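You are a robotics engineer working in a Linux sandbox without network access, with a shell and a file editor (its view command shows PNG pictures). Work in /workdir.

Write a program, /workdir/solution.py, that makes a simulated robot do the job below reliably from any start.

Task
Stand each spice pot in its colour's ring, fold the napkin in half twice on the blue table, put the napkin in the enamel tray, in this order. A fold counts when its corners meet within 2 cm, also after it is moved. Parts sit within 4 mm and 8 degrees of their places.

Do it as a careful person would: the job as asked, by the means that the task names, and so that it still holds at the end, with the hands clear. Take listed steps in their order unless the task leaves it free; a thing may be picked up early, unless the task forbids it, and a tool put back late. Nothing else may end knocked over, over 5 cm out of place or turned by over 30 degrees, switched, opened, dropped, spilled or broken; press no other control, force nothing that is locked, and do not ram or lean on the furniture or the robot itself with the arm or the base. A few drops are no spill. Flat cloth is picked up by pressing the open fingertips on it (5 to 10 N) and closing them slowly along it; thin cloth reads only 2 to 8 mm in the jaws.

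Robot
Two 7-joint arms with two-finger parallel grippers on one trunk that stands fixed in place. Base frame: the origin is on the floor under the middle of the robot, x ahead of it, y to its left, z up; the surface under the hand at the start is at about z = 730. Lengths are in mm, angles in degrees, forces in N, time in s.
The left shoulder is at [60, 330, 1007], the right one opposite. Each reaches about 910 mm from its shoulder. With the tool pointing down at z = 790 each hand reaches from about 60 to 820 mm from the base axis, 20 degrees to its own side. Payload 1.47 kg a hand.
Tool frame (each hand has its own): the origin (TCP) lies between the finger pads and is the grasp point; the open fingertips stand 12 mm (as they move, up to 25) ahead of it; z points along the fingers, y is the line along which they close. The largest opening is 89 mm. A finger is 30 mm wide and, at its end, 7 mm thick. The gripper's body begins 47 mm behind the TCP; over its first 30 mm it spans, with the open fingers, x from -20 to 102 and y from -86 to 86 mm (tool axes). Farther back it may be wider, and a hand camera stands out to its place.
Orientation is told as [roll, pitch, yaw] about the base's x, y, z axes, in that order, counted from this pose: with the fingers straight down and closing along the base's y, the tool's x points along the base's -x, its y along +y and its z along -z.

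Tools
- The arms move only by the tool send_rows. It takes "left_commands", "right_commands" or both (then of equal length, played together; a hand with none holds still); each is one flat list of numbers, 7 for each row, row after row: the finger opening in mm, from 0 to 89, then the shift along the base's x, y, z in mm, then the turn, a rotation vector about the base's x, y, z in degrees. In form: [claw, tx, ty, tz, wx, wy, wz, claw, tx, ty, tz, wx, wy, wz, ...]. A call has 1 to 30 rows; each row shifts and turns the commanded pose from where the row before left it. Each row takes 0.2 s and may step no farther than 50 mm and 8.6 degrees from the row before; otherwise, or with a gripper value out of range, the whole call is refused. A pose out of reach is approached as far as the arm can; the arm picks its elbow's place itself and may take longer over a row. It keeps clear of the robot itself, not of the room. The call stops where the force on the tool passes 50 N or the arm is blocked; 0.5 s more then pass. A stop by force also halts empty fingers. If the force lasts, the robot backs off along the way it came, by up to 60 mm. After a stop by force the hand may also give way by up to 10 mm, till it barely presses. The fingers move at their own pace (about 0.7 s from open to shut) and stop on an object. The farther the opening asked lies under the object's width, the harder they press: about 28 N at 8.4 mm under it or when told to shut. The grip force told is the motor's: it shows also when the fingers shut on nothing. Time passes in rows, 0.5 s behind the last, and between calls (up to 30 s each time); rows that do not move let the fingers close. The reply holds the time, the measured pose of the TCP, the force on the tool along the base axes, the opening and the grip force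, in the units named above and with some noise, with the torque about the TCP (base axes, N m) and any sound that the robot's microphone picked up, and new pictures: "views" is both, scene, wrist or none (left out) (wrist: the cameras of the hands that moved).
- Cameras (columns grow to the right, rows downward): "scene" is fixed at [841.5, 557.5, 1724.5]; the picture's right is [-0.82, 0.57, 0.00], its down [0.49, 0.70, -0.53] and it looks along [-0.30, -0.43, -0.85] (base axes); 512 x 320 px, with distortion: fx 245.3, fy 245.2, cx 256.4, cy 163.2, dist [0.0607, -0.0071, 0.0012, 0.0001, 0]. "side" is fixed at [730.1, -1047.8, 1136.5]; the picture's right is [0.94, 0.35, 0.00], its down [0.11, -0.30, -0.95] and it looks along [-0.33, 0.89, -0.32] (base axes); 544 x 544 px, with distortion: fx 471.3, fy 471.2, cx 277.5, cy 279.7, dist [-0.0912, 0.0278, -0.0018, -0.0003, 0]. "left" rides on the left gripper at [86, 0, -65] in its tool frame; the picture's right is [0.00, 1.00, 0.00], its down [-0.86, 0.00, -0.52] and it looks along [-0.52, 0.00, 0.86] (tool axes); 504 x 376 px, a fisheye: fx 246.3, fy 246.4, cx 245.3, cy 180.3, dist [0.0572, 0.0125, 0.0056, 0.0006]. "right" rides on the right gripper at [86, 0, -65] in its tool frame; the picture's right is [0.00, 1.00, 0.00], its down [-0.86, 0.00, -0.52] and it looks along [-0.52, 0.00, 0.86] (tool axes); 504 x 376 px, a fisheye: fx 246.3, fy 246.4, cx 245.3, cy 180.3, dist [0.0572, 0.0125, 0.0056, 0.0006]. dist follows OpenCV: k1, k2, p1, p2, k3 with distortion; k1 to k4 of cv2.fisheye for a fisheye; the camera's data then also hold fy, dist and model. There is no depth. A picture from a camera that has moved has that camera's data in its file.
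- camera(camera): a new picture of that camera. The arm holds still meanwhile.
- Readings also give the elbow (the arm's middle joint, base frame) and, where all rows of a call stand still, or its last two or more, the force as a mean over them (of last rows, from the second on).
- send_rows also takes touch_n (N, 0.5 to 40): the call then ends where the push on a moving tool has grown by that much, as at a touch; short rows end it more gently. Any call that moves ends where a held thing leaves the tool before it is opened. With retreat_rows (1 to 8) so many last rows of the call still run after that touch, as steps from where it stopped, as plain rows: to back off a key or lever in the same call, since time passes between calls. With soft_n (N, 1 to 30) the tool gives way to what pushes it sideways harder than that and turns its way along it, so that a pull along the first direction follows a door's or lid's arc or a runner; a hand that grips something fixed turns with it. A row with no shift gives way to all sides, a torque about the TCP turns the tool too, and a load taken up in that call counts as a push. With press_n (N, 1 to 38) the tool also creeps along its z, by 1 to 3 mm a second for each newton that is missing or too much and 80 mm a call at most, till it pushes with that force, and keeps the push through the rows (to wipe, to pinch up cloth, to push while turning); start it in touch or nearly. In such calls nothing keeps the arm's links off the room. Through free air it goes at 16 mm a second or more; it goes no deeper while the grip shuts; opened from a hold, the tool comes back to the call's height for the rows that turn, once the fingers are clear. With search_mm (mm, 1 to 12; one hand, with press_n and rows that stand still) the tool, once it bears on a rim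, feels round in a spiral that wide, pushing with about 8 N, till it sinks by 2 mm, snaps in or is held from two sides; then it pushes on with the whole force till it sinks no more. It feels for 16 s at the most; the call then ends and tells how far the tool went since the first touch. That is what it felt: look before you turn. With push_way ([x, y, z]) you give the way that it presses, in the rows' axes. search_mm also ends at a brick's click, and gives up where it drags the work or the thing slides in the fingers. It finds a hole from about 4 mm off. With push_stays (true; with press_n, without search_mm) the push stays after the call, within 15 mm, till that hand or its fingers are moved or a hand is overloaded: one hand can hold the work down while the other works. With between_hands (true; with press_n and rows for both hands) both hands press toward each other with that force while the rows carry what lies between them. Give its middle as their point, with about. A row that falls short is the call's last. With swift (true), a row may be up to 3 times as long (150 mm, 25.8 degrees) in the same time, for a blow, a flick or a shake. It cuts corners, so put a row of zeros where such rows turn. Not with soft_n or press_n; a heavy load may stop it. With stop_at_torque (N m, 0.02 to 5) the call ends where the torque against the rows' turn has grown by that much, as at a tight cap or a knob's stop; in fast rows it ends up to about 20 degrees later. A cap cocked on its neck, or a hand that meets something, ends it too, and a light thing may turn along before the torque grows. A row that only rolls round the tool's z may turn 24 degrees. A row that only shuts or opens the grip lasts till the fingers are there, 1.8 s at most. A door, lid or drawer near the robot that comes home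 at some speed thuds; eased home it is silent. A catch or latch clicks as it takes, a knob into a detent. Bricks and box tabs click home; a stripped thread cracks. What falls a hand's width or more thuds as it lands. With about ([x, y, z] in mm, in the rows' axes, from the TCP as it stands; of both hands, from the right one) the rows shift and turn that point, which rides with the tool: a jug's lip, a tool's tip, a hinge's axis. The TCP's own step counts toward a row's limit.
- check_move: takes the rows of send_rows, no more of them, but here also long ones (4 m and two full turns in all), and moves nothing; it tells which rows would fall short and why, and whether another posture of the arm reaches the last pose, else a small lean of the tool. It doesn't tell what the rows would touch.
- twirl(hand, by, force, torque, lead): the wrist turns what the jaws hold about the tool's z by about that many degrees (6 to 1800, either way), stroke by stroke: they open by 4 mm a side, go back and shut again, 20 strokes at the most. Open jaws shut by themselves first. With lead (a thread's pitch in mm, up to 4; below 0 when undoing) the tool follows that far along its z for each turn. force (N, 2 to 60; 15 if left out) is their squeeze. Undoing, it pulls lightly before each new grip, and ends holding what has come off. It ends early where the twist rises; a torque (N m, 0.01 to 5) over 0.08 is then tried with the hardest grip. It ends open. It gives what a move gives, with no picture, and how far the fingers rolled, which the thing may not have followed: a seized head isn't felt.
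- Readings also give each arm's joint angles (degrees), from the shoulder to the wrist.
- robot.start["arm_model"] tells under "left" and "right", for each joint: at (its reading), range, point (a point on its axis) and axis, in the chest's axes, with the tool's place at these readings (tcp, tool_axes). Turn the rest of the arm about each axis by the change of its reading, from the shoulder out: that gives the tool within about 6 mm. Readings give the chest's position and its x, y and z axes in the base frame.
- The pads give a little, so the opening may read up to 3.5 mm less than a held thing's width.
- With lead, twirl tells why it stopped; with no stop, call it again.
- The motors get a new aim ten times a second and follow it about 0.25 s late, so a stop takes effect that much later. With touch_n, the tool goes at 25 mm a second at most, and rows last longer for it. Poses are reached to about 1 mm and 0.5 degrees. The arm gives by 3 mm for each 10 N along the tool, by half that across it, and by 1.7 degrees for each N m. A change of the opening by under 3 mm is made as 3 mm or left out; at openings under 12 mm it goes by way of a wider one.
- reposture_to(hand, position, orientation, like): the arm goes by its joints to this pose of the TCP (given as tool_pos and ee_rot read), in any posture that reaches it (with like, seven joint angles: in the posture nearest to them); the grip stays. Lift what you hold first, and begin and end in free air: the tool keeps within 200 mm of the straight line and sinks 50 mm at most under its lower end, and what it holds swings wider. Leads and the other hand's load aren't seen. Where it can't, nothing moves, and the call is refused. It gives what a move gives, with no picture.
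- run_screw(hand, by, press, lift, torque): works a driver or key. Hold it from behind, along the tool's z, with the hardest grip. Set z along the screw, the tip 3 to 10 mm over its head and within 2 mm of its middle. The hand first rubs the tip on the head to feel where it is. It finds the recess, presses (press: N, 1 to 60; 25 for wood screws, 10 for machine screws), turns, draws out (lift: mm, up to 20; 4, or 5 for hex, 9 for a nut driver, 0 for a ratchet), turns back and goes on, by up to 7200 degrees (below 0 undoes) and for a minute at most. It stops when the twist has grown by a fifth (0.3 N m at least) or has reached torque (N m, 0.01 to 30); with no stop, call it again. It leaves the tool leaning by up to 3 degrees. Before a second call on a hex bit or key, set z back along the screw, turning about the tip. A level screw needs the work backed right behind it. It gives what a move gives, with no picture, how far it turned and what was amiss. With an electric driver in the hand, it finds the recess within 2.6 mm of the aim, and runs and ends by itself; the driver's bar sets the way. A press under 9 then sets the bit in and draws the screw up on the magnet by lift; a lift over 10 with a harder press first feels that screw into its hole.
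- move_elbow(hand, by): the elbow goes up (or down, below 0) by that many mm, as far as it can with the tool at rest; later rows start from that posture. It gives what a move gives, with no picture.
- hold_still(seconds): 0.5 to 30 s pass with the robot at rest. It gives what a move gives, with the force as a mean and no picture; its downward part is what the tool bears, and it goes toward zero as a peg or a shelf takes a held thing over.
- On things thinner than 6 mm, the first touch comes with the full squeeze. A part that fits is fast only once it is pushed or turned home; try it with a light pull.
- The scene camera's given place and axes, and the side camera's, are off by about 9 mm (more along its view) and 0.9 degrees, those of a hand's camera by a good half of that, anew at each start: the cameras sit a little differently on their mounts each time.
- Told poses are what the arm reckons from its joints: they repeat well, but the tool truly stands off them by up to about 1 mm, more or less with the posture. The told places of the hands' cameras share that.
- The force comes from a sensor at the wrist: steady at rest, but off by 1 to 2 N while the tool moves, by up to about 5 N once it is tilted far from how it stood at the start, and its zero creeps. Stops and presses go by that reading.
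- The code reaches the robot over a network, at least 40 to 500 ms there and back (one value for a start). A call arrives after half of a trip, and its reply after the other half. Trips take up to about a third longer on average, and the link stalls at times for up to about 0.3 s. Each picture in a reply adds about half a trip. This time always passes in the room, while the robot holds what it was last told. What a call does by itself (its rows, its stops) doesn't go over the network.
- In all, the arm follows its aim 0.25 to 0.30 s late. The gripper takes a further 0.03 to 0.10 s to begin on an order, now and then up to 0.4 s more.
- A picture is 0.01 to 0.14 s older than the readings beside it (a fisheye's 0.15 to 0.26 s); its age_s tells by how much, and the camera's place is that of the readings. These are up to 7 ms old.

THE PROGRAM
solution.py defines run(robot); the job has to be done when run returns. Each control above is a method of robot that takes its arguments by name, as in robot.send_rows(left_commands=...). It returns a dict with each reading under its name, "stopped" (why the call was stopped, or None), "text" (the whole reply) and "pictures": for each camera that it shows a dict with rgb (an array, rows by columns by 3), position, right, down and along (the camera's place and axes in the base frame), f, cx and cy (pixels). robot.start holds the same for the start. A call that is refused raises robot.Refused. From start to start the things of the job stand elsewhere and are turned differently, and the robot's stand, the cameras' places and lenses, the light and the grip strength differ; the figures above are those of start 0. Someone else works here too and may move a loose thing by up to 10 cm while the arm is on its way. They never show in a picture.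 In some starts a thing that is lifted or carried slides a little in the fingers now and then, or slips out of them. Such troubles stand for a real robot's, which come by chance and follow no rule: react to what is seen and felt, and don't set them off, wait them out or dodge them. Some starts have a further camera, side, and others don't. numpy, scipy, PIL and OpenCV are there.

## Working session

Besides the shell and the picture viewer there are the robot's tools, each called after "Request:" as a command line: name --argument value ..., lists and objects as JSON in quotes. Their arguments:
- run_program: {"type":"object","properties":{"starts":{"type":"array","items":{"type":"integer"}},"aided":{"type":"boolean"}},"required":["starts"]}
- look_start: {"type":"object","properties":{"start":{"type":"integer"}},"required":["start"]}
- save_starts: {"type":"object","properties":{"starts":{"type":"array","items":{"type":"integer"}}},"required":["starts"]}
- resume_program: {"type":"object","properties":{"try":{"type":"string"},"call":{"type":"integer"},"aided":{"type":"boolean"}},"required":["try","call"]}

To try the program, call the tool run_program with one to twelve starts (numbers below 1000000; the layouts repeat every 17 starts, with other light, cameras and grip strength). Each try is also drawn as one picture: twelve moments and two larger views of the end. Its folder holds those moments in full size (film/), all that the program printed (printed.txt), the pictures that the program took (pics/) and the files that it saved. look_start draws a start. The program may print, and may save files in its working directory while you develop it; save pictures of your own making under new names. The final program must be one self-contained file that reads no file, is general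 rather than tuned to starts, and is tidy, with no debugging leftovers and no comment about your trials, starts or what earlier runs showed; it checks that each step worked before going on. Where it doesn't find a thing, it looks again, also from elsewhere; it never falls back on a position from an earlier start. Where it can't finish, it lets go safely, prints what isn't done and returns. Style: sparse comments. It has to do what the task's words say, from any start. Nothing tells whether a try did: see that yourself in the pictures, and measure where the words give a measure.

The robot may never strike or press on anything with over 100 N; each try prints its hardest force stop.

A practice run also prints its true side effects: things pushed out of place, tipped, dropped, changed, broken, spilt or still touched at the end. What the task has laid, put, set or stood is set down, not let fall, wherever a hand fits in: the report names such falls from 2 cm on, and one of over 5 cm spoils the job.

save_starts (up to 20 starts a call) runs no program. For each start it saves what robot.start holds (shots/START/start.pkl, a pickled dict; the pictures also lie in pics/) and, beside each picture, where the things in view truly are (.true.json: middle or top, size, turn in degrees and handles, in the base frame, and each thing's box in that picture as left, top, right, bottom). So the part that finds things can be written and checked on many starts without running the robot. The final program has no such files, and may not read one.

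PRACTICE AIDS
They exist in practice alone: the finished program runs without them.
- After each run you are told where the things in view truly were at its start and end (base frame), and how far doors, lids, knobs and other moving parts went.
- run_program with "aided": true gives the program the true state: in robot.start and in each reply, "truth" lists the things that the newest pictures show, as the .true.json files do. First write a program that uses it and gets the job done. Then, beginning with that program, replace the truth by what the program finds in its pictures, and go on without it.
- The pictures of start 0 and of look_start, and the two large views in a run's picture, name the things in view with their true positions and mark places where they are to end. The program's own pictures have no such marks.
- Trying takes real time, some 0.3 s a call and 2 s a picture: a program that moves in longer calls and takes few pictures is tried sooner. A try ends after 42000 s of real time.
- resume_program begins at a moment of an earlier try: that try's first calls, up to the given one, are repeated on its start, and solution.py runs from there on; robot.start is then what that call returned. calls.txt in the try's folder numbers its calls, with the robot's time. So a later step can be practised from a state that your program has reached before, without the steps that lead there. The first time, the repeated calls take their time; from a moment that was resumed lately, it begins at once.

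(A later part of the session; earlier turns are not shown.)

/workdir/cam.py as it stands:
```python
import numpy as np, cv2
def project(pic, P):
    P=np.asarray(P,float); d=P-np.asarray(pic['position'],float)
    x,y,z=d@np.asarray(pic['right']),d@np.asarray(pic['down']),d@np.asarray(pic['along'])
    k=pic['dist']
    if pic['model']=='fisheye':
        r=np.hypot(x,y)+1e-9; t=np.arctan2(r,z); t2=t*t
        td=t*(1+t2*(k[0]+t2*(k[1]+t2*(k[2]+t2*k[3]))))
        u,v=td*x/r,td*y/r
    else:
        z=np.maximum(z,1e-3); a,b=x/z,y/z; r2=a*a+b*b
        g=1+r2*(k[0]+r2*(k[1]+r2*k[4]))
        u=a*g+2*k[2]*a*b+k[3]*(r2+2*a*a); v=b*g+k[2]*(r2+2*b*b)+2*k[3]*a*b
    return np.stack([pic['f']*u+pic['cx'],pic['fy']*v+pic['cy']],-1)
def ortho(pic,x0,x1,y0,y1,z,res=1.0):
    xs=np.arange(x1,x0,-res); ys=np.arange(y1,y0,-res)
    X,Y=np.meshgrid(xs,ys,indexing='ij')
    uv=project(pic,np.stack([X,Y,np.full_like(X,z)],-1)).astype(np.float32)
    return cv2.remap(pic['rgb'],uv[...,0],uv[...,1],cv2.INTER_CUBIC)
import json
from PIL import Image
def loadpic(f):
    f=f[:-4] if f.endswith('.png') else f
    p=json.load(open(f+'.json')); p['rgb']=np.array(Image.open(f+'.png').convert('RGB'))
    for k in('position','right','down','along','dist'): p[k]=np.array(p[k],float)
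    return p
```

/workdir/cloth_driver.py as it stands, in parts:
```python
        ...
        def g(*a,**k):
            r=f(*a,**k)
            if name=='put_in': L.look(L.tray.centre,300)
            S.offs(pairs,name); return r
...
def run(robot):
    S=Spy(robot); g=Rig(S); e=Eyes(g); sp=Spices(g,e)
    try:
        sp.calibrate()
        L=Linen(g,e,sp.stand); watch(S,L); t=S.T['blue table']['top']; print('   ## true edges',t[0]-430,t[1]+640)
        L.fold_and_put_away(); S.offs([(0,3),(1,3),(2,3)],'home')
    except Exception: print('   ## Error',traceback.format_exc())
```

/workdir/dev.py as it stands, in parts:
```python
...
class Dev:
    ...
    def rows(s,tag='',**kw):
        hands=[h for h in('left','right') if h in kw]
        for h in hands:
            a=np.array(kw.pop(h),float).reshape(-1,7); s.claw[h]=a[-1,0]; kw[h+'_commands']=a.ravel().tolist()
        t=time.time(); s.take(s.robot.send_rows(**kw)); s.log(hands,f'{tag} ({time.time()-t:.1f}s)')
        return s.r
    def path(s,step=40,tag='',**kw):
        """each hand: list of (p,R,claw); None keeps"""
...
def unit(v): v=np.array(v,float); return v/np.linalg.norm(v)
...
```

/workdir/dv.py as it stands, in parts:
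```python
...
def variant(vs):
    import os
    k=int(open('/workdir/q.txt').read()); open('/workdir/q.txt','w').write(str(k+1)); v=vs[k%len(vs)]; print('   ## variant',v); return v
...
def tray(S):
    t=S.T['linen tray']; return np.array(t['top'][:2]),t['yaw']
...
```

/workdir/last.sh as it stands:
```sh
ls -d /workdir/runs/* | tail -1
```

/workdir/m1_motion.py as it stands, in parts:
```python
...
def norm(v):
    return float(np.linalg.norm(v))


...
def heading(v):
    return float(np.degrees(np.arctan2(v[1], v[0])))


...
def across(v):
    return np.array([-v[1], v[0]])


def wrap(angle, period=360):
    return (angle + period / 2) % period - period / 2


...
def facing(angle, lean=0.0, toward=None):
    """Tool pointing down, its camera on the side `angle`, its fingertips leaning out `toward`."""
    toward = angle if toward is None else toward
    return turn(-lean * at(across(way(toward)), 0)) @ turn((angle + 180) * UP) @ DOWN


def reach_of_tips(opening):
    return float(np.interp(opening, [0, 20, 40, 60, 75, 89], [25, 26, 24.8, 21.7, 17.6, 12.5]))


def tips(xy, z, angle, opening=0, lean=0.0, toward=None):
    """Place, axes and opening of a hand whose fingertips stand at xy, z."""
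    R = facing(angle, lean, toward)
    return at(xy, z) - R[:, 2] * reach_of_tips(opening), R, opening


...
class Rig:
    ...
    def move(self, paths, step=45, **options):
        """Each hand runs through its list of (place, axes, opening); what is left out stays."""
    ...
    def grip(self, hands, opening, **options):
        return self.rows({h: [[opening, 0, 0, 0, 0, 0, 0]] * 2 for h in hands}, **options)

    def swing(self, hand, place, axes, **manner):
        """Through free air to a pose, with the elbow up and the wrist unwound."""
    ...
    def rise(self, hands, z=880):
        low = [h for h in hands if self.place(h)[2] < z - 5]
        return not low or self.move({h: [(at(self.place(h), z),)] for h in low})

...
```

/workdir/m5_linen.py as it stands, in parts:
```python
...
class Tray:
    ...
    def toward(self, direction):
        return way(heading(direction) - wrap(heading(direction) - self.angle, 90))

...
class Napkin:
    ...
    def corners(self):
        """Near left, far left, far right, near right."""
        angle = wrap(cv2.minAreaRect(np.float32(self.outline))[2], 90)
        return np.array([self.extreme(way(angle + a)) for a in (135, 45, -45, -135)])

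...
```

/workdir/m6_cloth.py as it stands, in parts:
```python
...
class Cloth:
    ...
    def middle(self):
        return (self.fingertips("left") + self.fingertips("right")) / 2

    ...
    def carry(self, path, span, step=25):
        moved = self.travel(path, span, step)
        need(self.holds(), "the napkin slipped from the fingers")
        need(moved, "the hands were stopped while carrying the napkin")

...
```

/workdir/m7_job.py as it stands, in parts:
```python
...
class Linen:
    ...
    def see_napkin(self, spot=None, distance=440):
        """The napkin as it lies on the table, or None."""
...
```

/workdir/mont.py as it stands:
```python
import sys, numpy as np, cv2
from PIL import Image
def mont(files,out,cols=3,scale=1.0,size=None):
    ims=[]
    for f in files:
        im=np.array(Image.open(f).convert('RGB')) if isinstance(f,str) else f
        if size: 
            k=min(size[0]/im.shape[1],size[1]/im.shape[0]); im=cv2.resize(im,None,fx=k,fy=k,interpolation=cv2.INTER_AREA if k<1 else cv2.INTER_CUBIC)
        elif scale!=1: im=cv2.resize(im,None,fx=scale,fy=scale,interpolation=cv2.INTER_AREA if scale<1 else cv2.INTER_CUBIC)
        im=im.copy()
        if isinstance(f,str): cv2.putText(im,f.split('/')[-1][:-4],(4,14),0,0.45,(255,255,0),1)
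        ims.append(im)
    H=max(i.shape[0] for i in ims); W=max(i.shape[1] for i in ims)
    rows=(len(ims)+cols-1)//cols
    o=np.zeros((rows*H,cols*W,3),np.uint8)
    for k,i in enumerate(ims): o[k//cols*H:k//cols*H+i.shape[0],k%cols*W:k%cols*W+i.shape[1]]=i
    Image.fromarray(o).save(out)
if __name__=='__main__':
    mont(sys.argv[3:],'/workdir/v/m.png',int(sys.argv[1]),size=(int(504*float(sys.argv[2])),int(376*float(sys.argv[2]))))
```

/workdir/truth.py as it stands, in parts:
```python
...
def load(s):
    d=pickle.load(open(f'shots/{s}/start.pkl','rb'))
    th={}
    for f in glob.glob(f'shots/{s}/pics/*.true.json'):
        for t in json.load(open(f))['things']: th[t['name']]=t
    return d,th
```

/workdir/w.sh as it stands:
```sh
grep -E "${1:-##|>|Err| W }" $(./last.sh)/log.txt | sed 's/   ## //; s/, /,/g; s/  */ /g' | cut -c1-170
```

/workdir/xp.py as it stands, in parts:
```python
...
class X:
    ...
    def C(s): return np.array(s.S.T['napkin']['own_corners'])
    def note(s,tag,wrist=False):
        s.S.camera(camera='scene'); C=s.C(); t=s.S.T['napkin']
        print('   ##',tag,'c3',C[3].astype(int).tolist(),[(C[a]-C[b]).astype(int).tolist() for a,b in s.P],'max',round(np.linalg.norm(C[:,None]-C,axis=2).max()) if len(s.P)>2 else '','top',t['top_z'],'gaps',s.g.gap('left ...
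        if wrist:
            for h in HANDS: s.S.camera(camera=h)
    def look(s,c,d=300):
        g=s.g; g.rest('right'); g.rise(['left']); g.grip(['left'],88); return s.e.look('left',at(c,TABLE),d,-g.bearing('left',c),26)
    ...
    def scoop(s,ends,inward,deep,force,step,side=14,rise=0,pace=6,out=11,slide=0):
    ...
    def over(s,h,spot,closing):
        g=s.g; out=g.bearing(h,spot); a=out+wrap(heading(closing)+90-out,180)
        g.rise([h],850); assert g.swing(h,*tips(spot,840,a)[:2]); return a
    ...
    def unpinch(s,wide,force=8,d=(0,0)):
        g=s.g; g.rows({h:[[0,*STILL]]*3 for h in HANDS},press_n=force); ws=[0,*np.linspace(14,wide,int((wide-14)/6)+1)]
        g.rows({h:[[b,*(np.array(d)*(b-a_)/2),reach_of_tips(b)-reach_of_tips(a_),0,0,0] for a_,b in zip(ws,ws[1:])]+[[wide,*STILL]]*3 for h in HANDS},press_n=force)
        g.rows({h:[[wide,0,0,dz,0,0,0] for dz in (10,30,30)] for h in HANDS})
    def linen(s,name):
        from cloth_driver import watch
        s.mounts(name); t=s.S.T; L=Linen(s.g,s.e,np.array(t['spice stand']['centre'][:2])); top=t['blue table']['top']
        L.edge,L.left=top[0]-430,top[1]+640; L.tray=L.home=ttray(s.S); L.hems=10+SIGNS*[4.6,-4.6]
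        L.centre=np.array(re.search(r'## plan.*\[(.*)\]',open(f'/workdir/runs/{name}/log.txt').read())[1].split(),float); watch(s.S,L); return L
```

View /workdir/start0/pics/000_scene.png

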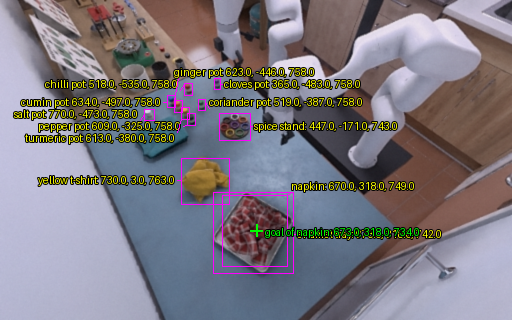

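```bash
cd /workdir && cat vw.py t17.py; ls runs | tail -14; sed -n '/^15[0-9] /,$p' runs/103_start6/log.txt | cut -c1-200 | head -70
```

```text
import sys,glob,subprocess,pickle,cv2,numpy as np
from mont import mont
d=sys.argv[3] if len(sys.argv)>3 else subprocess.check_output('./last.sh',shell=True).decode().strip(); ims=[]
for f in sorted(glob.glob(d+'/shot*.pkl')):
    s=pickle.load(open(f,'rb'))
    for h,p in s['pics'].items():
        if h in('left','right'):
            im=p['rgb'][30:350,85:405].copy(); cv2.putText(im,f"{h} #{s['n']}",(5,15),0,0.5,(255,255,0),1); ims.append(im)
a=sys.argv[1]
mont([ims[int(i)] for i in a.split(',')] if ',' in a else ims[-int(a):],'v/w.png',int(sys.argv[2]))
from ds import *
from cam import ortho
# ortho montage of left-hand overview shots from call number n0 on
pat=sys.argv[1]; half=float(sys.argv[2]); px=int(sys.argv[3]); cols=int(sys.argv[4]); last=int(sys.argv[5]); ims=[]
for r in sorted(glob.glob(pat)):
    L=[]
    for f in sorted(glob.glob(r+'/shot*.pkl')):
        d=pickle.load(open(f,'rb')); T=d['truth']
        for h,p in d['pics'].items():
            if h not in HANDS or p['position'][2]<930 or 'napkin' not in T: continue
            C=np.array(T['napkin']['own_corners']); c=np.array(T['napkin']['centre'])
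            if L and np.abs(C-L[-1][0]).max()<2: continue
            im=ortho(p,c[0]-half,c[0]+half,c[1]-half,c[1]+half,732,2*half/px).copy()
            for i,q in enumerate(C):
                u=(int((c[1]+half-q[1])*px/2/half),int((c[0]+half-q[0])*px/2/half)); cv2.circle(im,u,2,(0,255,0),-1); cv2.putText(im,str(i),(u[0]+3,u[1]),0,0.4,(0,255,0),1)
            cv2.putText(im,f"{r.split('/')[-1]} #{d['n']}",(5,15),0,0.5,(255,255,0),1); L.append((C,im))
    ims+=[i for _,i in L[-last:]]
mont(ims,'v/m.png',cols)
096_start4
097_start4
098_start4
099_start2
099_start4
099_start6
099_start9
100_start2
101_start2
102_start2
103_start12
103_start2
103_start4
103_start6
150 camera {'camera': 'left'}
   ## stack [ 437.2 -141.6] [ 457.5 -129.1] [-20.8  11.7] 0.37
   ## true #150 {0: [-17, 19, 2], 1: [-13, 12, 1], 2: [-5, 8, 1], 3: [-7, 11, 1]}
151 send  2s t283  |l [ 349 -104  880] y-180 F[0 0 0] gap88.2 g0
152 send  1s t284  |l [ 348 -104  890] y-180 F[0 0 0] gap88.2 g0
153 repo  2s t285  |l [287 -47 945] y-180 F[0 0 0] gap88.2 g0 q[ 60  -9   4 133 -17  51  75] e322
154 camera {'camera': 'left'}
   ## napkin 0.25 True [[268, 11], [434, 39], [450, -127], [274, -144]]
   NAP  #154 [[453, -122, 732], [450, -129, 731], [442, -133, 731], [444, -130, 731]] 0.27 755.0 d [7, 8, 3, 12, 15, 6]
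   ## offs fold_again #154 [[9, 8, 1], [6, 1, 0], [-2, -3, 0]] max 16
155 repo  7s t290  |l [466 384 904] y90 F[0 0 0] gap88.2 g0 q[ -1  -7  -6 136  -1  51 -96] e336
156 camera {'camera': 'left'}
   ## tray fit 0.75
   ## tray [348.8 384.2] -179.81420542305457
157 send  3s t292  |l [465 384 800] y90 F[0 0 0] gap23.9 g0
158 send touch_n=6 3s t294  |l [465 384 768] y90 F[0 0 0] gap23.9 g0
159 send  2s t295  |l [465 385 768] y90 F[0 0 0] gap3.0 g26
160 send  7s t298  |l [441 188 768] y100 F[0 0 0] gap2.7 g26
161 send  3s t299  |l [441 188 769] y100 F[0 0 0] gap23.9 g0
162 send  2s t301  |l [440 187 879] y100 F[ 0  0 -1] gap23.9 g0
163 send  2s t302  |l [441 188 879] y100 F[0 0 0] gap87.8 g0
164 send  2s t303  |l [441 187 890] y100 F[0 0 0] gap87.8 g0
165 repo  4s t306  |l [ 414  168 1025] y-180 F[0 0 0] gap87.8 g0 q[ 25 -17   0 125   0  72  25] e346
166 camera {'camera': 'left'}
   ## tray fit 0.77
   ## tray [325.8 169. ] -170.34602427729132
   ## trayerr [-0.2 -1. ] -0.3
167 repo  3s t308  |l [293 -57 945] y-180 F[0 0 0] gap87.8 g0 q[ 62  -6   3 130 -17  51  75] e311
168 camera {'camera': 'left'}
   ## napkin 0.25 True [[268, 11], [435, 39], [452, -127], [276, -144]]
   NAP  #168 [[453, -122, 732], [450, -129, 731], [442, -133, 731], [444, -130, 731]] 0.27 755.0 d [7, 8, 3, 12, 15, 6]
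169 repo  4s t312  |l [425  20 895] y-170 F[ 0  0 -1] gap87.8 g0 q[-33  29  80 120 -34  60  74] e368
170 repo  7s t317  |r [ 285 -203  895] y10 F[1 0 0] gap78.3 g0 q[  31  -40   -1  163   -1   56 -159] e-406
171 send  3s t319  |l [424  21 864] y-170 F[ 0  0 -1] gap50.9 g0 |r [284  -3 862] y10 F[1 0 0] gap51.3 g0
172 send  2s t321  |l [424  21 758] y-170 F[0 0 0] gap50.9 g0 |r [284  -3 758] y9 F[1 0 0] gap51.3 g0
173 send press_n=9 9s t322  |l [424  19 754] y-171 F[-2  2 10] gap51.7 g2 T[ 80  80 -20] |r [284  -1 753] y9 F[-1 -2 10] gap52.4 g2 T[-130  260   20]
174 send press_n=9 41s t326  |l [427  -1 757] y-170 F[-2  2  9] gap2.7 g5 T[-10  70 -40] |r [290 -22 756] y9 F[2 1 7] gap4.2 g6 T[-70  60 -10]
175 send  21s t328  |l [427   0 759] y-170 F[0 0 0] gap2.3 g4 |r [288 -25 759] y9 F[1 0 0] gap2.7 g3
176 send  49s t334  |l [384 243 768] y-170 F[0 0 0] gap2.3 g4 |r [246 220 766] y10 F[1 0 0] gap2.7 g3
177 send  10s t336  |l [381 258 842] y-170 F[0 0 0] gap30.4 g0 |r [243 234 842] y10 F[1 0 0] gap30.4 g0
178 send  2s t336  |r [243 235 880] y10 F[1 0 1] gap30.4 g0
179 repo  7s t341  |r [ 330 -400 1000] y90 F[1 0 0] gap30.4 g0 q[-16 -40   1 146   1  74  75] e-289
180 send  2s t342  |l [382 259 880] y-170 F[0 0 0] gap30.4 g0
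181 send  3s t344  |l [382 259 880] y-170 F[0 0 0] gap88.2 g0
182 send  2s t344  |l [382 259 890] y-170 F[0 0 0] gap88.2 g0
183 repo  5s t348  |l [ 415  169 1025] y180 F[ 0  0 -1] gap88.2 g0 q[ 24 -17   0 125   0  72  24] e344
184 camera {'camera': 'left'}
   ## tray fit 0.77
   ## tray [325.7 169.1] -170.3783238286559
   ## trayerr [-0.3 -0.9] -0.4
185 repo  3s t350  |l [327 133 890] y-180 F[ 0  0 -1] gap88.2 g0 q[ 39 -29   2 161 -15  38  52] e389
186 send  1s t351  |l [326 132 864] y-180 F[ 0  0 -1] gap88.2 g0
187 camera {'camera': 'left'}
   ## stack [401.4  82.7] [429.6 111.3] [-31.8  24.6] 0.37
   ## true #187 {0: [-28, 32, 5], 1: [1, 3, 6], 2: [9, 6, 5], 3: [5, 7, 5]}
188 send  1s t353  |l [326 132 880] y-180 F[ 0  0 -1] gap88.2 g0
189 send  1s t354  |l [326 132 890] y-180 F[ 0  0 -1] gap88.2 g0
190 repo  2s t355  |l [260 169 945] y180 F[ 0  0 -1] gap88.2 g0 q[ 47 -56   1 166 -12  60  52] e485
191 camera {'camera': 'left'}
   ## offs put_in #191 [[29, 29, 0], [4, -4, 1], [-4, -2, 0]] max 45
192 repo  4s t358  |l [441 189 904] y100 F[0 0 0] gap88.2 g0 q[ 21  -7  -1 136   0  52 -60] e325
193 camera {'camera': 'left'}
   ## tray fit 0.61
   ## tray [324.9 169.8] -170.47575493042518
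194 send  2s t360  |l [440 189 801] y100 F[ 0  0 -1] gap23.6 g0
195 send touch_n=6 3s t362  |l [439 189 768] y100 F[0 0 0] gap23.6 g0
196 send  4s t364  |l [439 189 768] y100 F[0 0 0] gap2.7 g26
197 send  30s t368  |l [625 410 768] y149 F[ 0  1 -1] gap2.7 g25
198 send  3s t371  |l [626 411 768] y149 F[ 0  0 -1] gap23.9 g0
199 send  2s t372  |l [625 410 879] y149 F[ 0  0 -1] gap23.9 g0
```

```bash
cd /workdir && python3 - <<'E'
import glob,pickle,cv2,numpy as np
from mont import mont
ims=[]
for r,ns in (('103_start6',(150,168,187)),('103_start12',(150,168,187))):
    for f in sorted(glob.glob(f'runs/{r}/shot*.pkl')):
        s=pickle.load(open(f,'rb'))
        if s['n'] in ns:
            p=s['pics']['left']; im=cv2.resize(p['rgb'][30:330,60:420],None,fx=1.3,fy=1.3); cv2.putText(im,f"{r} #{s['n']}",(5,15),0,0.5,(255,255,0),1); ims.append(im)
mont(ims,'v/w.png',3)
E
```

```text
(no output)
```

View /workdir/v/w.png

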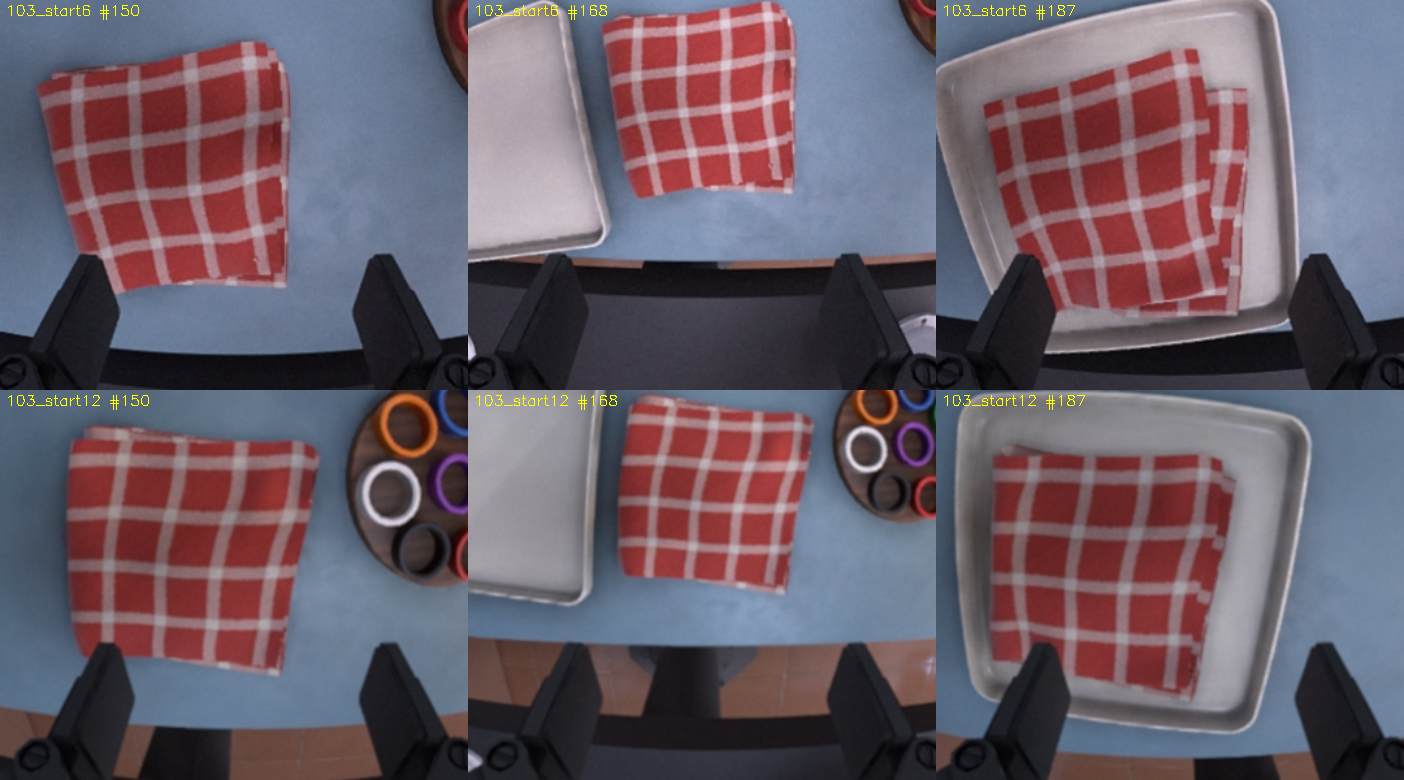

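```bash
cd /workdir && ls runs/060_*/ | grep -v shot; for d in runs/0[2-9]*; do v=$(grep -h "## variant" $d/log.txt 2>/dev/null | head -1 | cut -c15-90); [ -n "$v" ] && echo "${d##*/} $v | $(grep -h 'max' $d/log.txt | sed -E 's/.*## *([a-z0-9]+).*max ([0-9]+).*/\1:\2/' | tr '\n' ' ' | cut -c1-90)"; done | tail -60
```

```text
calls.txt
film.png
log.txt
printed.txt
solution.py
059_start16 (36, 14, 3) | offs:24 offs:22 offs:41 
065_start16 (56, 16, 3, 1) | offs:21 offs:34 offs:29 offs:38 offs:33 
066_start16 (42, 14, 48, 10) | offs:22 offs:240 offs:174 offs:174 
067_start16 ('drag', 40, 14) | offs:24 offs:28 offs:31 offs:31 offs:31 
087_start15 {'deep': 62, 'force': 18, 'step': 3.5} [[315.0, 22.0], [496.0, 23.0], [494.0 | start:27 scooped:31 lifted:24 released:27 scooped:43 lifted:36 released:36 scooped:35 lift
088_start15 1 {'deep': 40, 'force': 18, 'step': 3.5, 'rise': 6} [[315.0, 22.0], [496.0,  | start:27 scooped:31 lifted:31 released:28 scooped:48 lifted:48 released:42 scooped:48 lift
090_start15 64 10 [[315.0, 22.0], [496.0, 23.0], [494.0, -144.0], [329.0, -150.0]] | start:27 pinched:32 lifted:38 released:42 pinched:44 lifted:44 released:44 pinched:48 lift
091_start15 {'deep': 44, 'force': 9, 'step': 2.5} [[315.0, 22.0], [496.0, 24.0], [494.0, | start:27 ironing:28 ironed:28 scooped:33 lifted:32 released:32 ironing:31 ironed:31 scoope
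095_start4 (1, 1.2, 8) |    ## before c3 [243, -64, 731] [[25, 3, 11]] max  top 748.0 gaps 87.6 77.6    ## pressed 
096_start4 (5, 1.2, 3) |    ## before c3 [243, -64, 731] [[25, 3, 11]] max  top 748.0 gaps 87.6 77.6    ## pressed 
```

```bash
cd /workdir && cat > solution.py <<'E'
import sys,traceback; sys.path.insert(0,'/workdir')
from xp import *
def run(robot):
  x=X(robot); g,cl=x.g,x.cl
  try:
    L=x.linen('103_start6'); n=L.see_napkin(x.C()[3,:2]+[-85,85],300); c=n.corners(); x.note('start')
    ends=c[[FAR_LEFT,FAR_RIGHT]]; inward=across(unit(ends[0]-ends[1]))
    cl.scoop(ends,inward,3.5,44,side=16); x.note('scooped',True)
    span,mid,ang=cl.span(),cl.middle(),heading(ends[0]-ends[1]); tr=L.tray; ahead=tr.toward(OUT); a2=heading(ahead)+90
    cl.carry([(mid+inward*10,TABLE+40,ang),(mid+inward*50,TABLE+120,ang),(mid+inward*100,TABLE+165,ang)],span); x.note('hang',True)
    cl.carry([(tr.centre-75*ahead,TABLE+165,a2),(tr.centre-75*ahead,TABLE+125,a2),(tr.centre-35*ahead,TABLE+100,a2),(tr.centre+30*ahead,TABLE+35,a2),(tr.centre+52*ahead,TRAY_FLOOR+5,a2)],span); x.note('laid',True)
    g.rows({h: [[width, *(ahead * 5), 0, 0, 0, 0] for width in (10, 20, 30,40,50)] for h in HANDS}); x.note('opened',True)
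    g.rise(HANDS); x.note('released'); L.look(tr.centre,220); x.note('end')
  except Exception: print('   ## Error',traceback.format_exc())
E
```

```text
(no output)
```

Request:
resume_program --try "103_start6" --call 168 --aided true

```text
start 6: the program ran to its end; ended at 352 s after 35 calls; force stops 0; side effects: none; picture: runs/104_start6/film.png
truly, at the start (base frame, mm): spice stand middle [494.0, -321.0, 743.0], turned 5.0 degrees; salt pot middle [272.0, -456.0, 758.0], turned -80.0 degrees; pepper pot middle [495.0, -532.0, 758.0], turned 64.0 degrees; chilli pot middle [408.0, -513.0, 758.0], turned 58.0 degrees; turmeric pot middle [505.0, -459.0, 758.0], turned 19.0 degrees; coriander pot middle [735.0, -555.0, 758.0], turned 35.0 degrees; cumin pot middle [642.0, -549.0, 758.0], turned -63.0 degrees; ginger pot middle [464.0, -597.0, 758.0], turned 33.0 degrees; cloves pot middle [565.0, -655.0, 758.0], turned 108.0 degrees; napkin middle [565.0, 315.0, 749.0], its own corners [[544.0, 436.0, 735.0], [416.0, 271.0, 735.0], [561.0, 183.0, 735.0], [699.0, 355.0, 735.0]], 39% lying open; blue table top [640.0, -55.0, 730.0], turned -90.0 degrees; linen tray top [566.0, 313.0, 734.0], turned -121.0 degrees; enamel tray middle [566.0, 313.0, 742.0], turned -121.0 degrees
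truly, at the end (base frame, mm): spice stand middle [494.0, -321.0, 743.0], turned 5.0 degrees; salt pot middle [272.0, -456.0, 758.0], turned -80.0 degrees; pepper pot middle [495.0, -532.0, 758.0], turned 64.0 degrees; chilli pot middle [408.0, -513.0, 758.0], turned 58.0 degrees; turmeric pot middle [505.0, -459.0, 758.0], turned 19.0 degrees; coriander pot middle [735.0, -555.0, 758.0], turned 35.0 degrees; cumin pot middle [642.0, -549.0, 758.0], turned -63.0 degrees; ginger pot middle [464.0, -597.0, 758.0], turned 33.0 degrees; cloves pot middle [565.0, -655.0, 758.0], turned 108.0 degrees; napkin middle [314.0, 190.0, 746.0], its own corners [[421.0, 113.0, 741.0], [314.0, 212.0, 735.0], [312.0, 229.0, 735.0], [304.0, 253.0, 735.0]], 25% lying open; blue table top [640.0, -55.0, 730.0], turned -90.0 degrees; linen tray top [327.0, 170.0, 734.0], turned -170.0 degrees; enamel tray middle [327.0, 170.0, 742.0], turned -170.0 degrees
truly, parts that move: door lever turns from 0 (shut) to 40 (open) degrees: -0 at the start, -0 to -0 on the way, -0 at the end
```

```bash
cd /workdir && ./w.sh; python3 vw.py 9 5
```

```text
napkin 0.25 True [[268,11],[435,39],[452,-127],[275,-144]]
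start c3 [444,-130,731] [[9,8,1],[6,1,0],[-2,-3,0]] max 16 top 755.0 gaps 87.8 78.3
scooped c3 [435,-122,730] [[-24,-1,10],[-14,-1,2],[-2,-3,2]] max 26 top 759.0 gaps 4.9 2.3
hang c3 [324,53,766] [[-13,-185,136],[15,-38,44],[13,-32,33]] max 230 top 920.0 gaps 3.0 2.3
laid c3 [302,254,735] [[88,-148,11],[10,-42,0],[8,-25,0]] max 173 top 781.0 gaps 3.0 2.3
opened c3 [304,253,735] [[117,-140,5],[10,-41,0],[8,-24,0]] max 183 top 776.0 gaps 50.2 50.2
released c3 [304,253,735] [[117,-140,6],[10,-41,0],[8,-24,0]] max 183 top 776.0 gaps 50.2 50.2
end c3 [304,253,735] [[117,-140,6],[10,-41,0],[8,-24,0]] max 183 top 776.0 gaps 88.2 50.2
```

View /workdir/v/w.png

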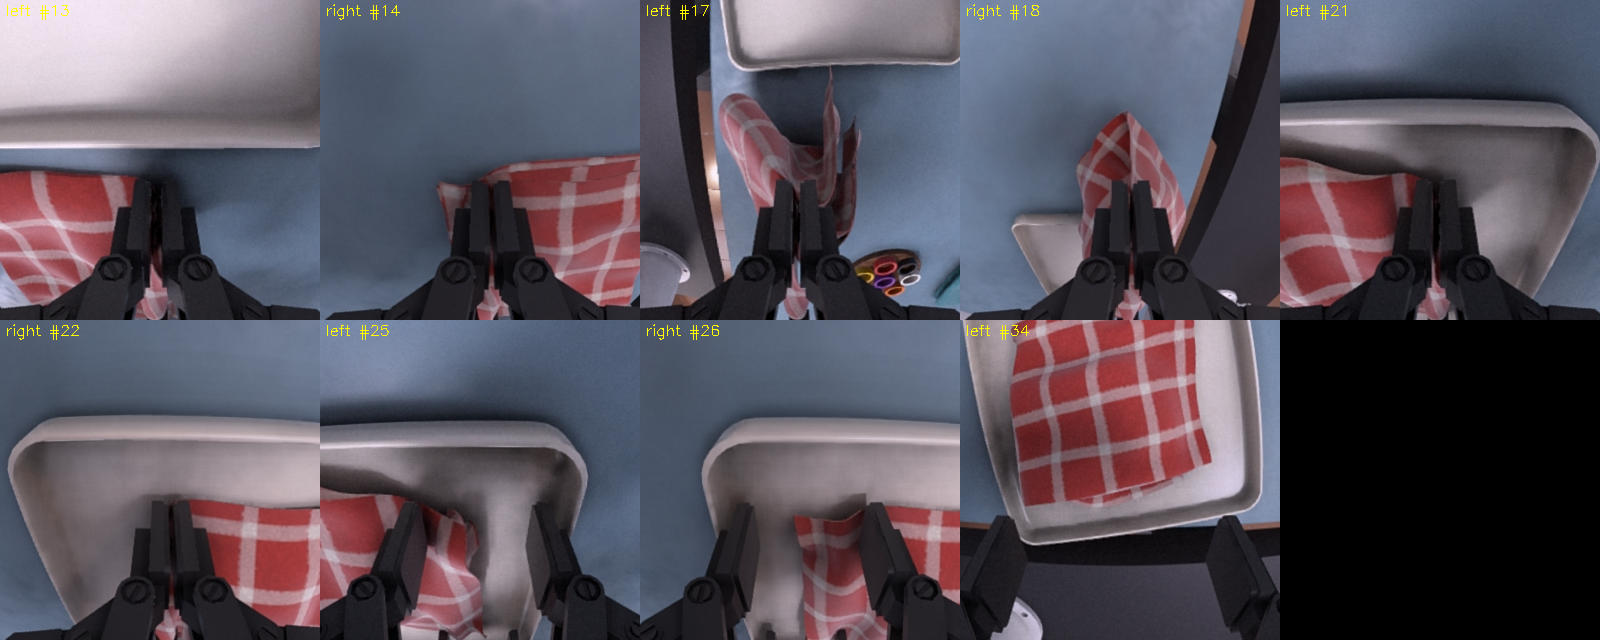

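```bash
cd /workdir && cat >> xp.py <<'E'
    def rel(s,tag,wrist=False):
        s.S.camera(camera='scene'); C=s.C(); R=C[:3]-C[3]
        if not hasattr(s,'R0'): s.R0=R; print('   ## R0',R.astype(int).tolist())
        print('   ##',tag,'c3',C[3].astype(int).tolist(),'d',(R-s.R0).astype(int).tolist(),'max',round(np.linalg.norm(C[:,None]-C,axis=2).max()),'top',s.S.T['napkin']['top_z'],'gaps',s.g.gap('left'),s.g.gap('right'))
        if wrist:
            for h in HANDS: s.S.camera(camera=h)
E
cat > solution.py <<'E'
import sys,traceback; sys.path.insert(0,'/workdir')
from xp import *
def run(robot):
  x=X(robot); g,cl=x.g,x.cl
  try:
    deep,out,force,step=variant([(92,-8,30,0),(72,11,30,2.5)])
    L=x.linen('103_start6'); n=L.see_napkin(x.C()[3,:2]+[-85,85],300); c=n.corners(); x.rel('start')
    ends=c[[FAR_LEFT,NEAR_LEFT]]; inward=-across(unit(ends[0]-ends[1])); tray=L.tray
    x.scoop(ends,inward,deep,force,step,side=22,out=out); x.rel('scooped',True)
    start, span, ahead, first = cl.middle(), cl.span(), tray.toward(-inward), heading(ends[0] - ends[1]); last = first + wrap(heading(ahead) - heading(-inward))
    e=92-deep
    cl.carry([(start - inward * 20, TABLE + 15, first), (start - inward * 55, RIM + 22, first)],span,step=12); x.rel('lifted',True)
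    cl.carry([(tray.centre + ahead * s, RIM + z, last) for s, z in ((-100, 22), (e-50, 11), (e-10, -4), (e, -16))], span, step=12); x.rel('in',True)
    x.unpinch(deep-4,8,ahead); x.rel('released'); L.look(tray.centre,220)
  except Exception: print('   ## Error',traceback.format_exc())
E
echo 0 > q.txt
```

```text
(no output)
```

Request:
resume_program --try "103_start6" --call 168 --aided true

```text
start 6: the program ran to its end; ended at 337 s after 16 calls; force stops 0; side effects: napkin is still touched; picture: runs/105_start6/film.png
truly, at the start (base frame, mm): spice stand middle [494.0, -321.0, 743.0], turned 5.0 degrees; salt pot middle [272.0, -456.0, 758.0], turned -80.0 degrees; pepper pot middle [495.0, -532.0, 758.0], turned 64.0 degrees; chilli pot middle [408.0, -513.0, 758.0], turned 58.0 degrees; turmeric pot middle [505.0, -459.0, 758.0], turned 19.0 degrees; coriander pot middle [735.0, -555.0, 758.0], turned 35.0 degrees; cumin pot middle [642.0, -549.0, 758.0], turned -63.0 degrees; ginger pot middle [464.0, -597.0, 758.0], turned 33.0 degrees; cloves pot middle [565.0, -655.0, 758.0], turned 108.0 degrees; napkin middle [565.0, 315.0, 749.0], its own corners [[544.0, 436.0, 735.0], [416.0, 271.0, 735.0], [561.0, 183.0, 735.0], [699.0, 355.0, 735.0]], 39% lying open; blue table top [640.0, -55.0, 730.0], turned -90.0 degrees; linen tray top [566.0, 313.0, 734.0], turned -121.0 degrees; enamel tray middle [566.0, 313.0, 742.0], turned -121.0 degrees
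truly, at the end (base frame, mm): spice stand middle [494.0, -321.0, 743.0], turned 5.0 degrees; salt pot middle [272.0, -456.0, 758.0], turned -80.0 degrees; pepper pot middle [495.0, -532.0, 758.0], turned 64.0 degrees; chilli pot middle [408.0, -513.0, 758.0], turned 58.0 degrees; turmeric pot middle [505.0, -459.0, 758.0], turned 19.0 degrees; coriander pot middle [735.0, -555.0, 758.0], turned 35.0 degrees; cumin pot middle [642.0, -549.0, 758.0], turned -63.0 degrees; ginger pot middle [464.0, -597.0, 758.0], turned 33.0 degrees; cloves pot middle [565.0, -655.0, 758.0], turned 108.0 degrees; napkin middle [365.0, -64.0, 742.0], its own corners [[456.0, -102.0, 731.0], [452.0, -108.0, 731.0], [441.0, -126.0, 732.0], [441.0, -126.0, 731.0]], 16% lying open; blue table top [640.0, -55.0, 730.0], turned -90.0 degrees; linen tray top [326.0, 170.0, 734.0], turned -170.0 degrees; enamel tray middle [326.0, 170.0, 742.0], turned -170.0 degrees; yellow t-shirt middle [730.0, -47.0, 763.0], its own corners (two of the hem, then the upper outer ends) [[677.0, -126.0, 732.0], [657.0, 49.0, 735.0], [725.0, 20.0, 731.0], [733.0, -69.0, 731.0]], the middle of its top edge [747.0, 17.0, 732.0], 18% lying open
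```

```bash
cd /workdir && ./w.sh; python3 vw.py 7 4
```

```text
variant (92,-8,30,0)
napkin 0.25 True [[268,10],[435,37],[451,-129],[275,-145]]
R0 [[9,8,1],[6,1,0],[-2,-3,0]]
start c3 [444,-130,731] d [[0,0,0],[0,0,0],[0,0,0]] max 16 top 755.0 gaps 87.8 78.3
scooped c3 [444,-131,731] d [[4,7,0],[2,5,0],[0,-1,0]] max 24 top 772.0 gaps 77.5 68.8
Error Traceback (most recent call last):
```

View /workdir/v/w.png

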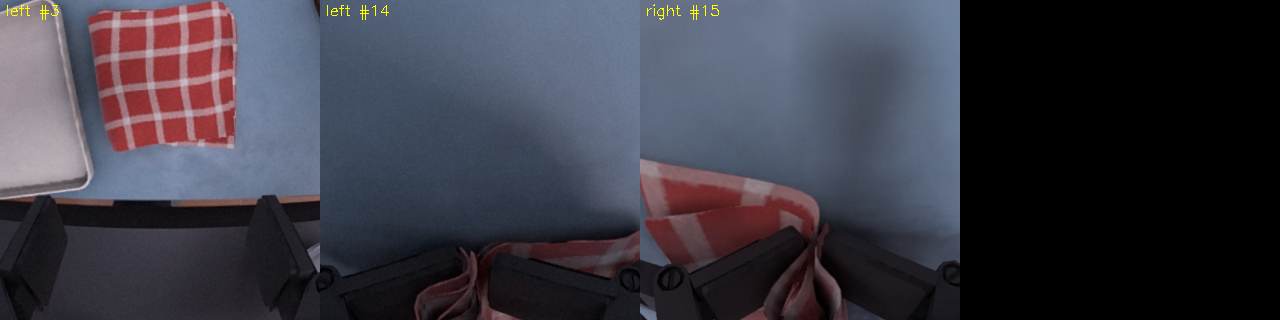

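```bash
cd /workdir && sed -i 's/variant(\[(92,-8,30,0),(72,11,30,2.5)\])/variant([(84,-8,18,0),(66,11,18,2.5)])/' solution.py; echo 0 > q.txt; tail -12 runs/105_start6/log.txt | grep -E "^[0-9]" | cut -c1-190;  grep press_n runs/105_start6/log.txt | cut -c1-190
```

```text
14 camera {'camera': 'left'}
15 camera {'camera': 'right'}
16 send  26s t337 stopped in row 6 (left hand): the held thing left the tool;  |l [425 -31 773] y-171 F[-1  0  3] gap4.9 g27 |r [300 -52 770] y10 F[1 0 2] gap6.5 g15
9 send press_n=8 17s t325  |l [423 -17 746] y-171 F[-2  0  8] gap85.1 g4 T[ 50  10 -10] |r [299 -34 745] y10 F[ 0 -1 10] gap84.7 g6 T[-80 160 -10]
10 send press_n=30 18s t327  |l [424 -17 731] y-171 F[0 0 8] gap87.8 g5 T[10 10  0] |r [299 -34 731] y10 F[2 0 8] gap86.6 g5 T[-30 130  10]
11 send press_n=30 54s t332  |l [432 -64 712] y-171 F[ 0 -1 26] gap90.4 g10 T[-760   40 -130] |r [308 -69 715] y9 F[ 2  4 23] gap80.2 g7 T[-890  120   70]
```

Request:
resume_program --try "103_start6" --call 168 --aided true

```text
start 6: the program ran to its end; ended at 363 s after 35 calls; force stops 0; side effects: none; picture: runs/106_start6/film.png
truly, at the start (base frame, mm): spice stand middle [494.0, -321.0, 743.0], turned 5.0 degrees; salt pot middle [272.0, -456.0, 758.0], turned -80.0 degrees; pepper pot middle [495.0, -532.0, 758.0], turned 64.0 degrees; chilli pot middle [408.0, -513.0, 758.0], turned 58.0 degrees; turmeric pot middle [505.0, -459.0, 758.0], turned 19.0 degrees; coriander pot middle [735.0, -555.0, 758.0], turned 35.0 degrees; cumin pot middle [642.0, -549.0, 758.0], turned -63.0 degrees; ginger pot middle [464.0, -597.0, 758.0], turned 33.0 degrees; cloves pot middle [565.0, -655.0, 758.0], turned 108.0 degrees; napkin middle [565.0, 315.0, 749.0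], its own corners [[544.0, 436.0, 735.0], [416.0, 271.0, 735.0], [561.0, 183.0, 735.0], [699.0, 355.0, 735.0]], 39% lying open; blue table top [640.0, -55.0, 730.0], turned -90.0 degrees; linen tray top [566.0, 313.0, 734.0], turned -121.0 degrees; enamel tray middle [566.0, 313.0, 742.0], turned -121.0 degrees
truly, at the end (base frame, mm): spice stand middle [494.0, -321.0, 743.0], turned 5.0 degrees; salt pot middle [272.0, -456.0, 758.0], turned -80.0 degrees; pepper pot middle [495.0, -532.0, 758.0], turned 64.0 degrees; chilli pot middle [408.0, -513.0, 758.0], turned 58.0 degrees; turmeric pot middle [505.0, -459.0, 758.0], turned 19.0 degrees; coriander pot middle [735.0, -555.0, 758.0], turned 35.0 degrees; cumin pot middle [642.0, -549.0, 758.0], turned -63.0 degrees; ginger pot middle [464.0, -597.0, 758.0], turned 33.0 degrees; cloves pot middle [565.0, -655.0, 758.0], turned 108.0 degrees; napkin middle [322.0, 168.0, 739.0], its own corners [[425.0, 120.0, 735.0], [415.0, 104.0, 735.0], [393.0, 90.0, 736.0], [393.0, 83.0, 735.0]], 26% lying open; blue table top [640.0, -55.0, 730.0], turned -90.0 degrees; linen tray top [326.0, 170.0, 734.0], turned -170.0 degrees; enamel tray middle [326.0, 170.0, 742.0], turned -170.0 degrees
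```

```bash
cd /workdir && ./w.sh; python3 vw.py 7 4
```

```text
variant (84,-8,18,0)
napkin 0.25 True [[268,10],[435,38],[452,-128],[275,-145]]
R0 [[9,8,1],[6,1,0],[-2,-3,0]]
start c3 [444,-130,731] d [[0,0,0],[0,0,0],[0,0,0]] max 16 top 755.0 gaps 87.8 78.3
scooped c3 [434,-147,731] d [[14,17,-1],[5,1,0],[0,1,0]] max 37 top 773.0 gaps 3.4 4.2
lifted c3 [421,-80,731] d [[19,22,-1],[10,7,0],[0,1,0]] max 44 top 813.0 gaps 3.4 4.2
in c3 [387,69,735] d [[28,36,-1],[19,21,0],[4,10,1]] max 57 top 777.0 gaps 3.4 4.2
released c3 [393,83,735] d [[23,29,-1],[16,20,0],[2,10,1]] max 49 top 769.0 gaps 80.6 81.3
```

View /workdir/v/w.png

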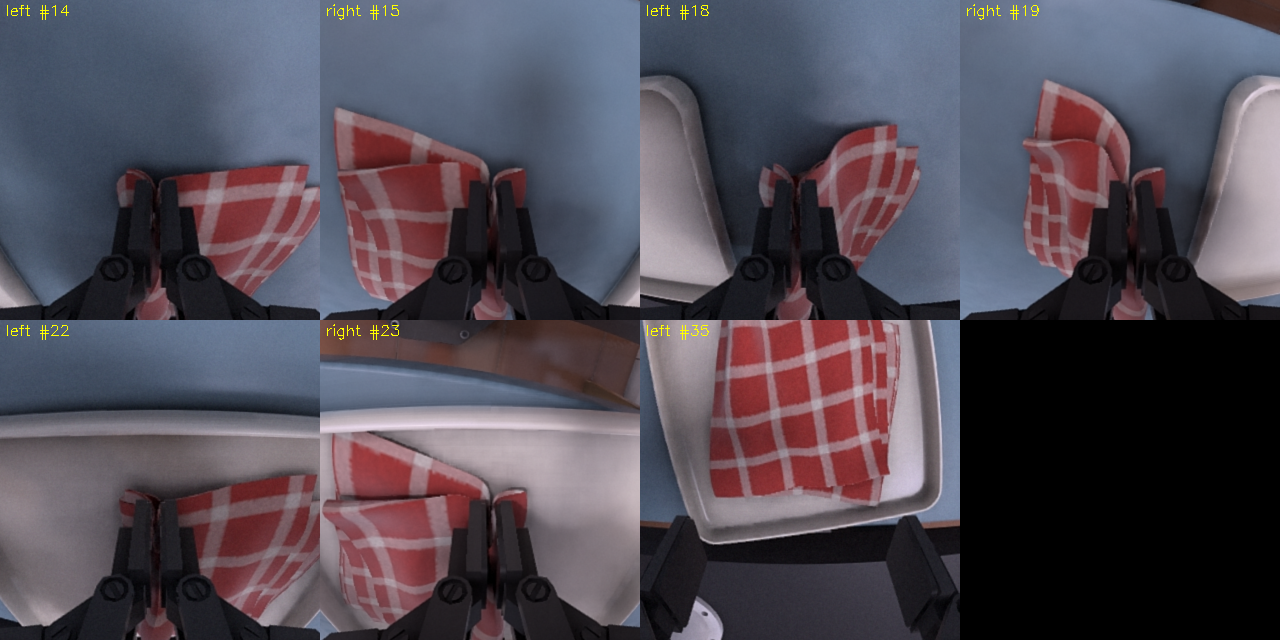

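```bash
cd /workdir && cat >> xp.py <<'E'
    def squeeze(s,h,corner,d,inset=25,wide=84,force=4,final=0):
        g=s.g; spot=corner+inset*d; a=s.over(h,spot,across(d))
        g.move({h:[tips(spot,730+z,a,wide) for z in (40,4)]}); g.rows({h:[[wide,*STILL]]*5},press_n=force)
        ws=np.linspace(wide,16,int((wide-16)/6)+1); g.rows({h:[[b,0,0,reach_of_tips(b)-reach_of_tips(a_),0,0,0] for a_,b in zip(ws,ws[1:])]+[[final,*STILL]]*8},press_n=force)
        g.rows({h:[[final,0,0,0.8,0,0,0]]*4+[[final,*STILL]]*3}); return spot,a
E
cat > solution.py <<'E'
import sys,traceback; sys.path.insert(0,'/workdir')
from xp import *
def run(robot):
  x=X(robot); g,cl=x.g,x.cl
  try:
    k=variant([NEAR_LEFT,FAR_RIGHT])
    L=x.linen('103_start6'); n=L.see_napkin(x.C()[3,:2]+[-85,85],300); c=n.corners(); x.rel('start')
    d=unit(c[(k+2)%4]-c[k]); spot,a=x.squeeze('left',c[k],d); x.rel('squeezed'); x.S.camera(camera='left')
    g.swing('right',at(n.middle+[0,-260],960),facing(90,0)); g.grip(['right'],88); x.S.camera(camera='right')
    u=heading(-d); tw=wrap(90-u); path=[]; p=spot
    for i in range(1,7): p=p+way(u+tw*min(i/3,1))*25; path.append(tips(p,730+min(i*12,40),a+tw*min(i/5,1)))
    g.move({'left':path},step=12); x.rel('dragged'); x.S.camera(camera='left');x.S.camera(camera='right')
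    g.move({'left':[tips(p+[0,25],733,a+tw)]},step=12); g.rows({'left':[[w,0,0,0,0,0,0] for w in (15,30,45,60,75)]}); g.rise(['left']); x.rel('released'); L.look(np.array(x.S.T['napkin']['centre'][:2]),220)
  except Exception: print('   ## Error',traceback.format_exc())
E
echo 0 > q.txt
```

```text
(no output)
```

Request:
resume_program --try "103_start6" --call 154 --aided true

```text
start 6: the program ran to its end; ended at 329 s after 28 calls; force stops 0; side effects: none; picture: runs/107_start6/film.png
truly, at the start (base frame, mm): spice stand middle [494.0, -321.0, 743.0], turned 5.0 degrees; salt pot middle [272.0, -456.0, 758.0], turned -80.0 degrees; pepper pot middle [495.0, -532.0, 758.0], turned 64.0 degrees; chilli pot middle [408.0, -513.0, 758.0], turned 58.0 degrees; turmeric pot middle [505.0, -459.0, 758.0], turned 19.0 degrees; coriander pot middle [735.0, -555.0, 758.0], turned 35.0 degrees; cumin pot middle [642.0, -549.0, 758.0], turned -63.0 degrees; ginger pot middle [464.0, -597.0, 758.0], turned 33.0 degrees; cloves pot middle [565.0, -655.0, 758.0], turned 108.0 degrees; napkin middle [565.0, 315.0, 749.0], its own corners [[544.0, 436.0, 735.0], [416.0, 271.0, 735.0], [561.0, 183.0, 735.0], [699.0, 355.0, 735.0]], 39% lying open; blue table top [640.0, -55.0, 730.0], turned -90.0 degrees; linen tray top [566.0, 313.0, 734.0], turned -121.0 degrees; enamel tray middle [566.0, 313.0, 742.0], turned -121.0 degrees
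truly, at the end (base frame, mm): spice stand middle [494.0, -321.0, 743.0], turned 5.0 degrees; salt pot middle [272.0, -456.0, 758.0], turned -80.0 degrees; pepper pot middle [495.0, -532.0, 758.0], turned 64.0 degrees; chilli pot middle [408.0, -513.0, 758.0], turned 58.0 degrees; turmeric pot middle [505.0, -459.0, 758.0], turned 19.0 degrees; coriander pot middle [735.0, -555.0, 758.0], turned 35.0 degrees; cumin pot middle [642.0, -549.0, 758.0], turned -63.0 degrees; ginger pot middle [464.0, -597.0, 758.0], turned 33.0 degrees; cloves pot middle [565.0, -655.0, 758.0], turned 108.0 degrees; napkin middle [272.0, 72.0, 737.0], its own corners [[299.0, -38.0, 732.0], [292.0, -41.0, 731.0], [283.0, -38.0, 731.0], [287.0, -36.0, 731.0]], 25% lying open; blue table top [640.0, -55.0, 730.0], turned -90.0 degrees; linen tray top [349.0, 384.0, 734.0], turned -180.0 degrees; enamel tray middle [349.0, 384.0, 742.0], turned -180.0 degrees
truly, parts that move: door lever turns from 0 (shut) to 40 (open) degrees: -0 at the start, -0 to -0 on the way, -0 at the end
```

```bash
cd /workdir && ./w.sh; python3 vw.py 5 5
```

```text
variant 0
napkin 0.25 True [[268,10],[435,38],[452,-128],[275,-145]]
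R0 [[9,8,1],[6,1,0],[-2,-3,0]]
start c3 [444,-130,731] d [[0,0,0],[0,0,0],[0,0,0]] max 16 top 755.0 gaps 88.2 78.3
squeezed c3 [442,-125,731] d [[3,1,-1],[2,1,0],[1,-1,0]] max 18 top 778.0 gaps 3.0 78.3
dragged c3 [291,-47,731] d [[4,-12,-1],[0,-6,0],[-2,1,0]] max 17 top 815.0 gaps 2.7 88.5
released c3 [287,-36,731] d [[3,-10,0],[-1,-6,0],[-2,1,0]] max 16 top 771.0 gaps 74.9 88.5
```

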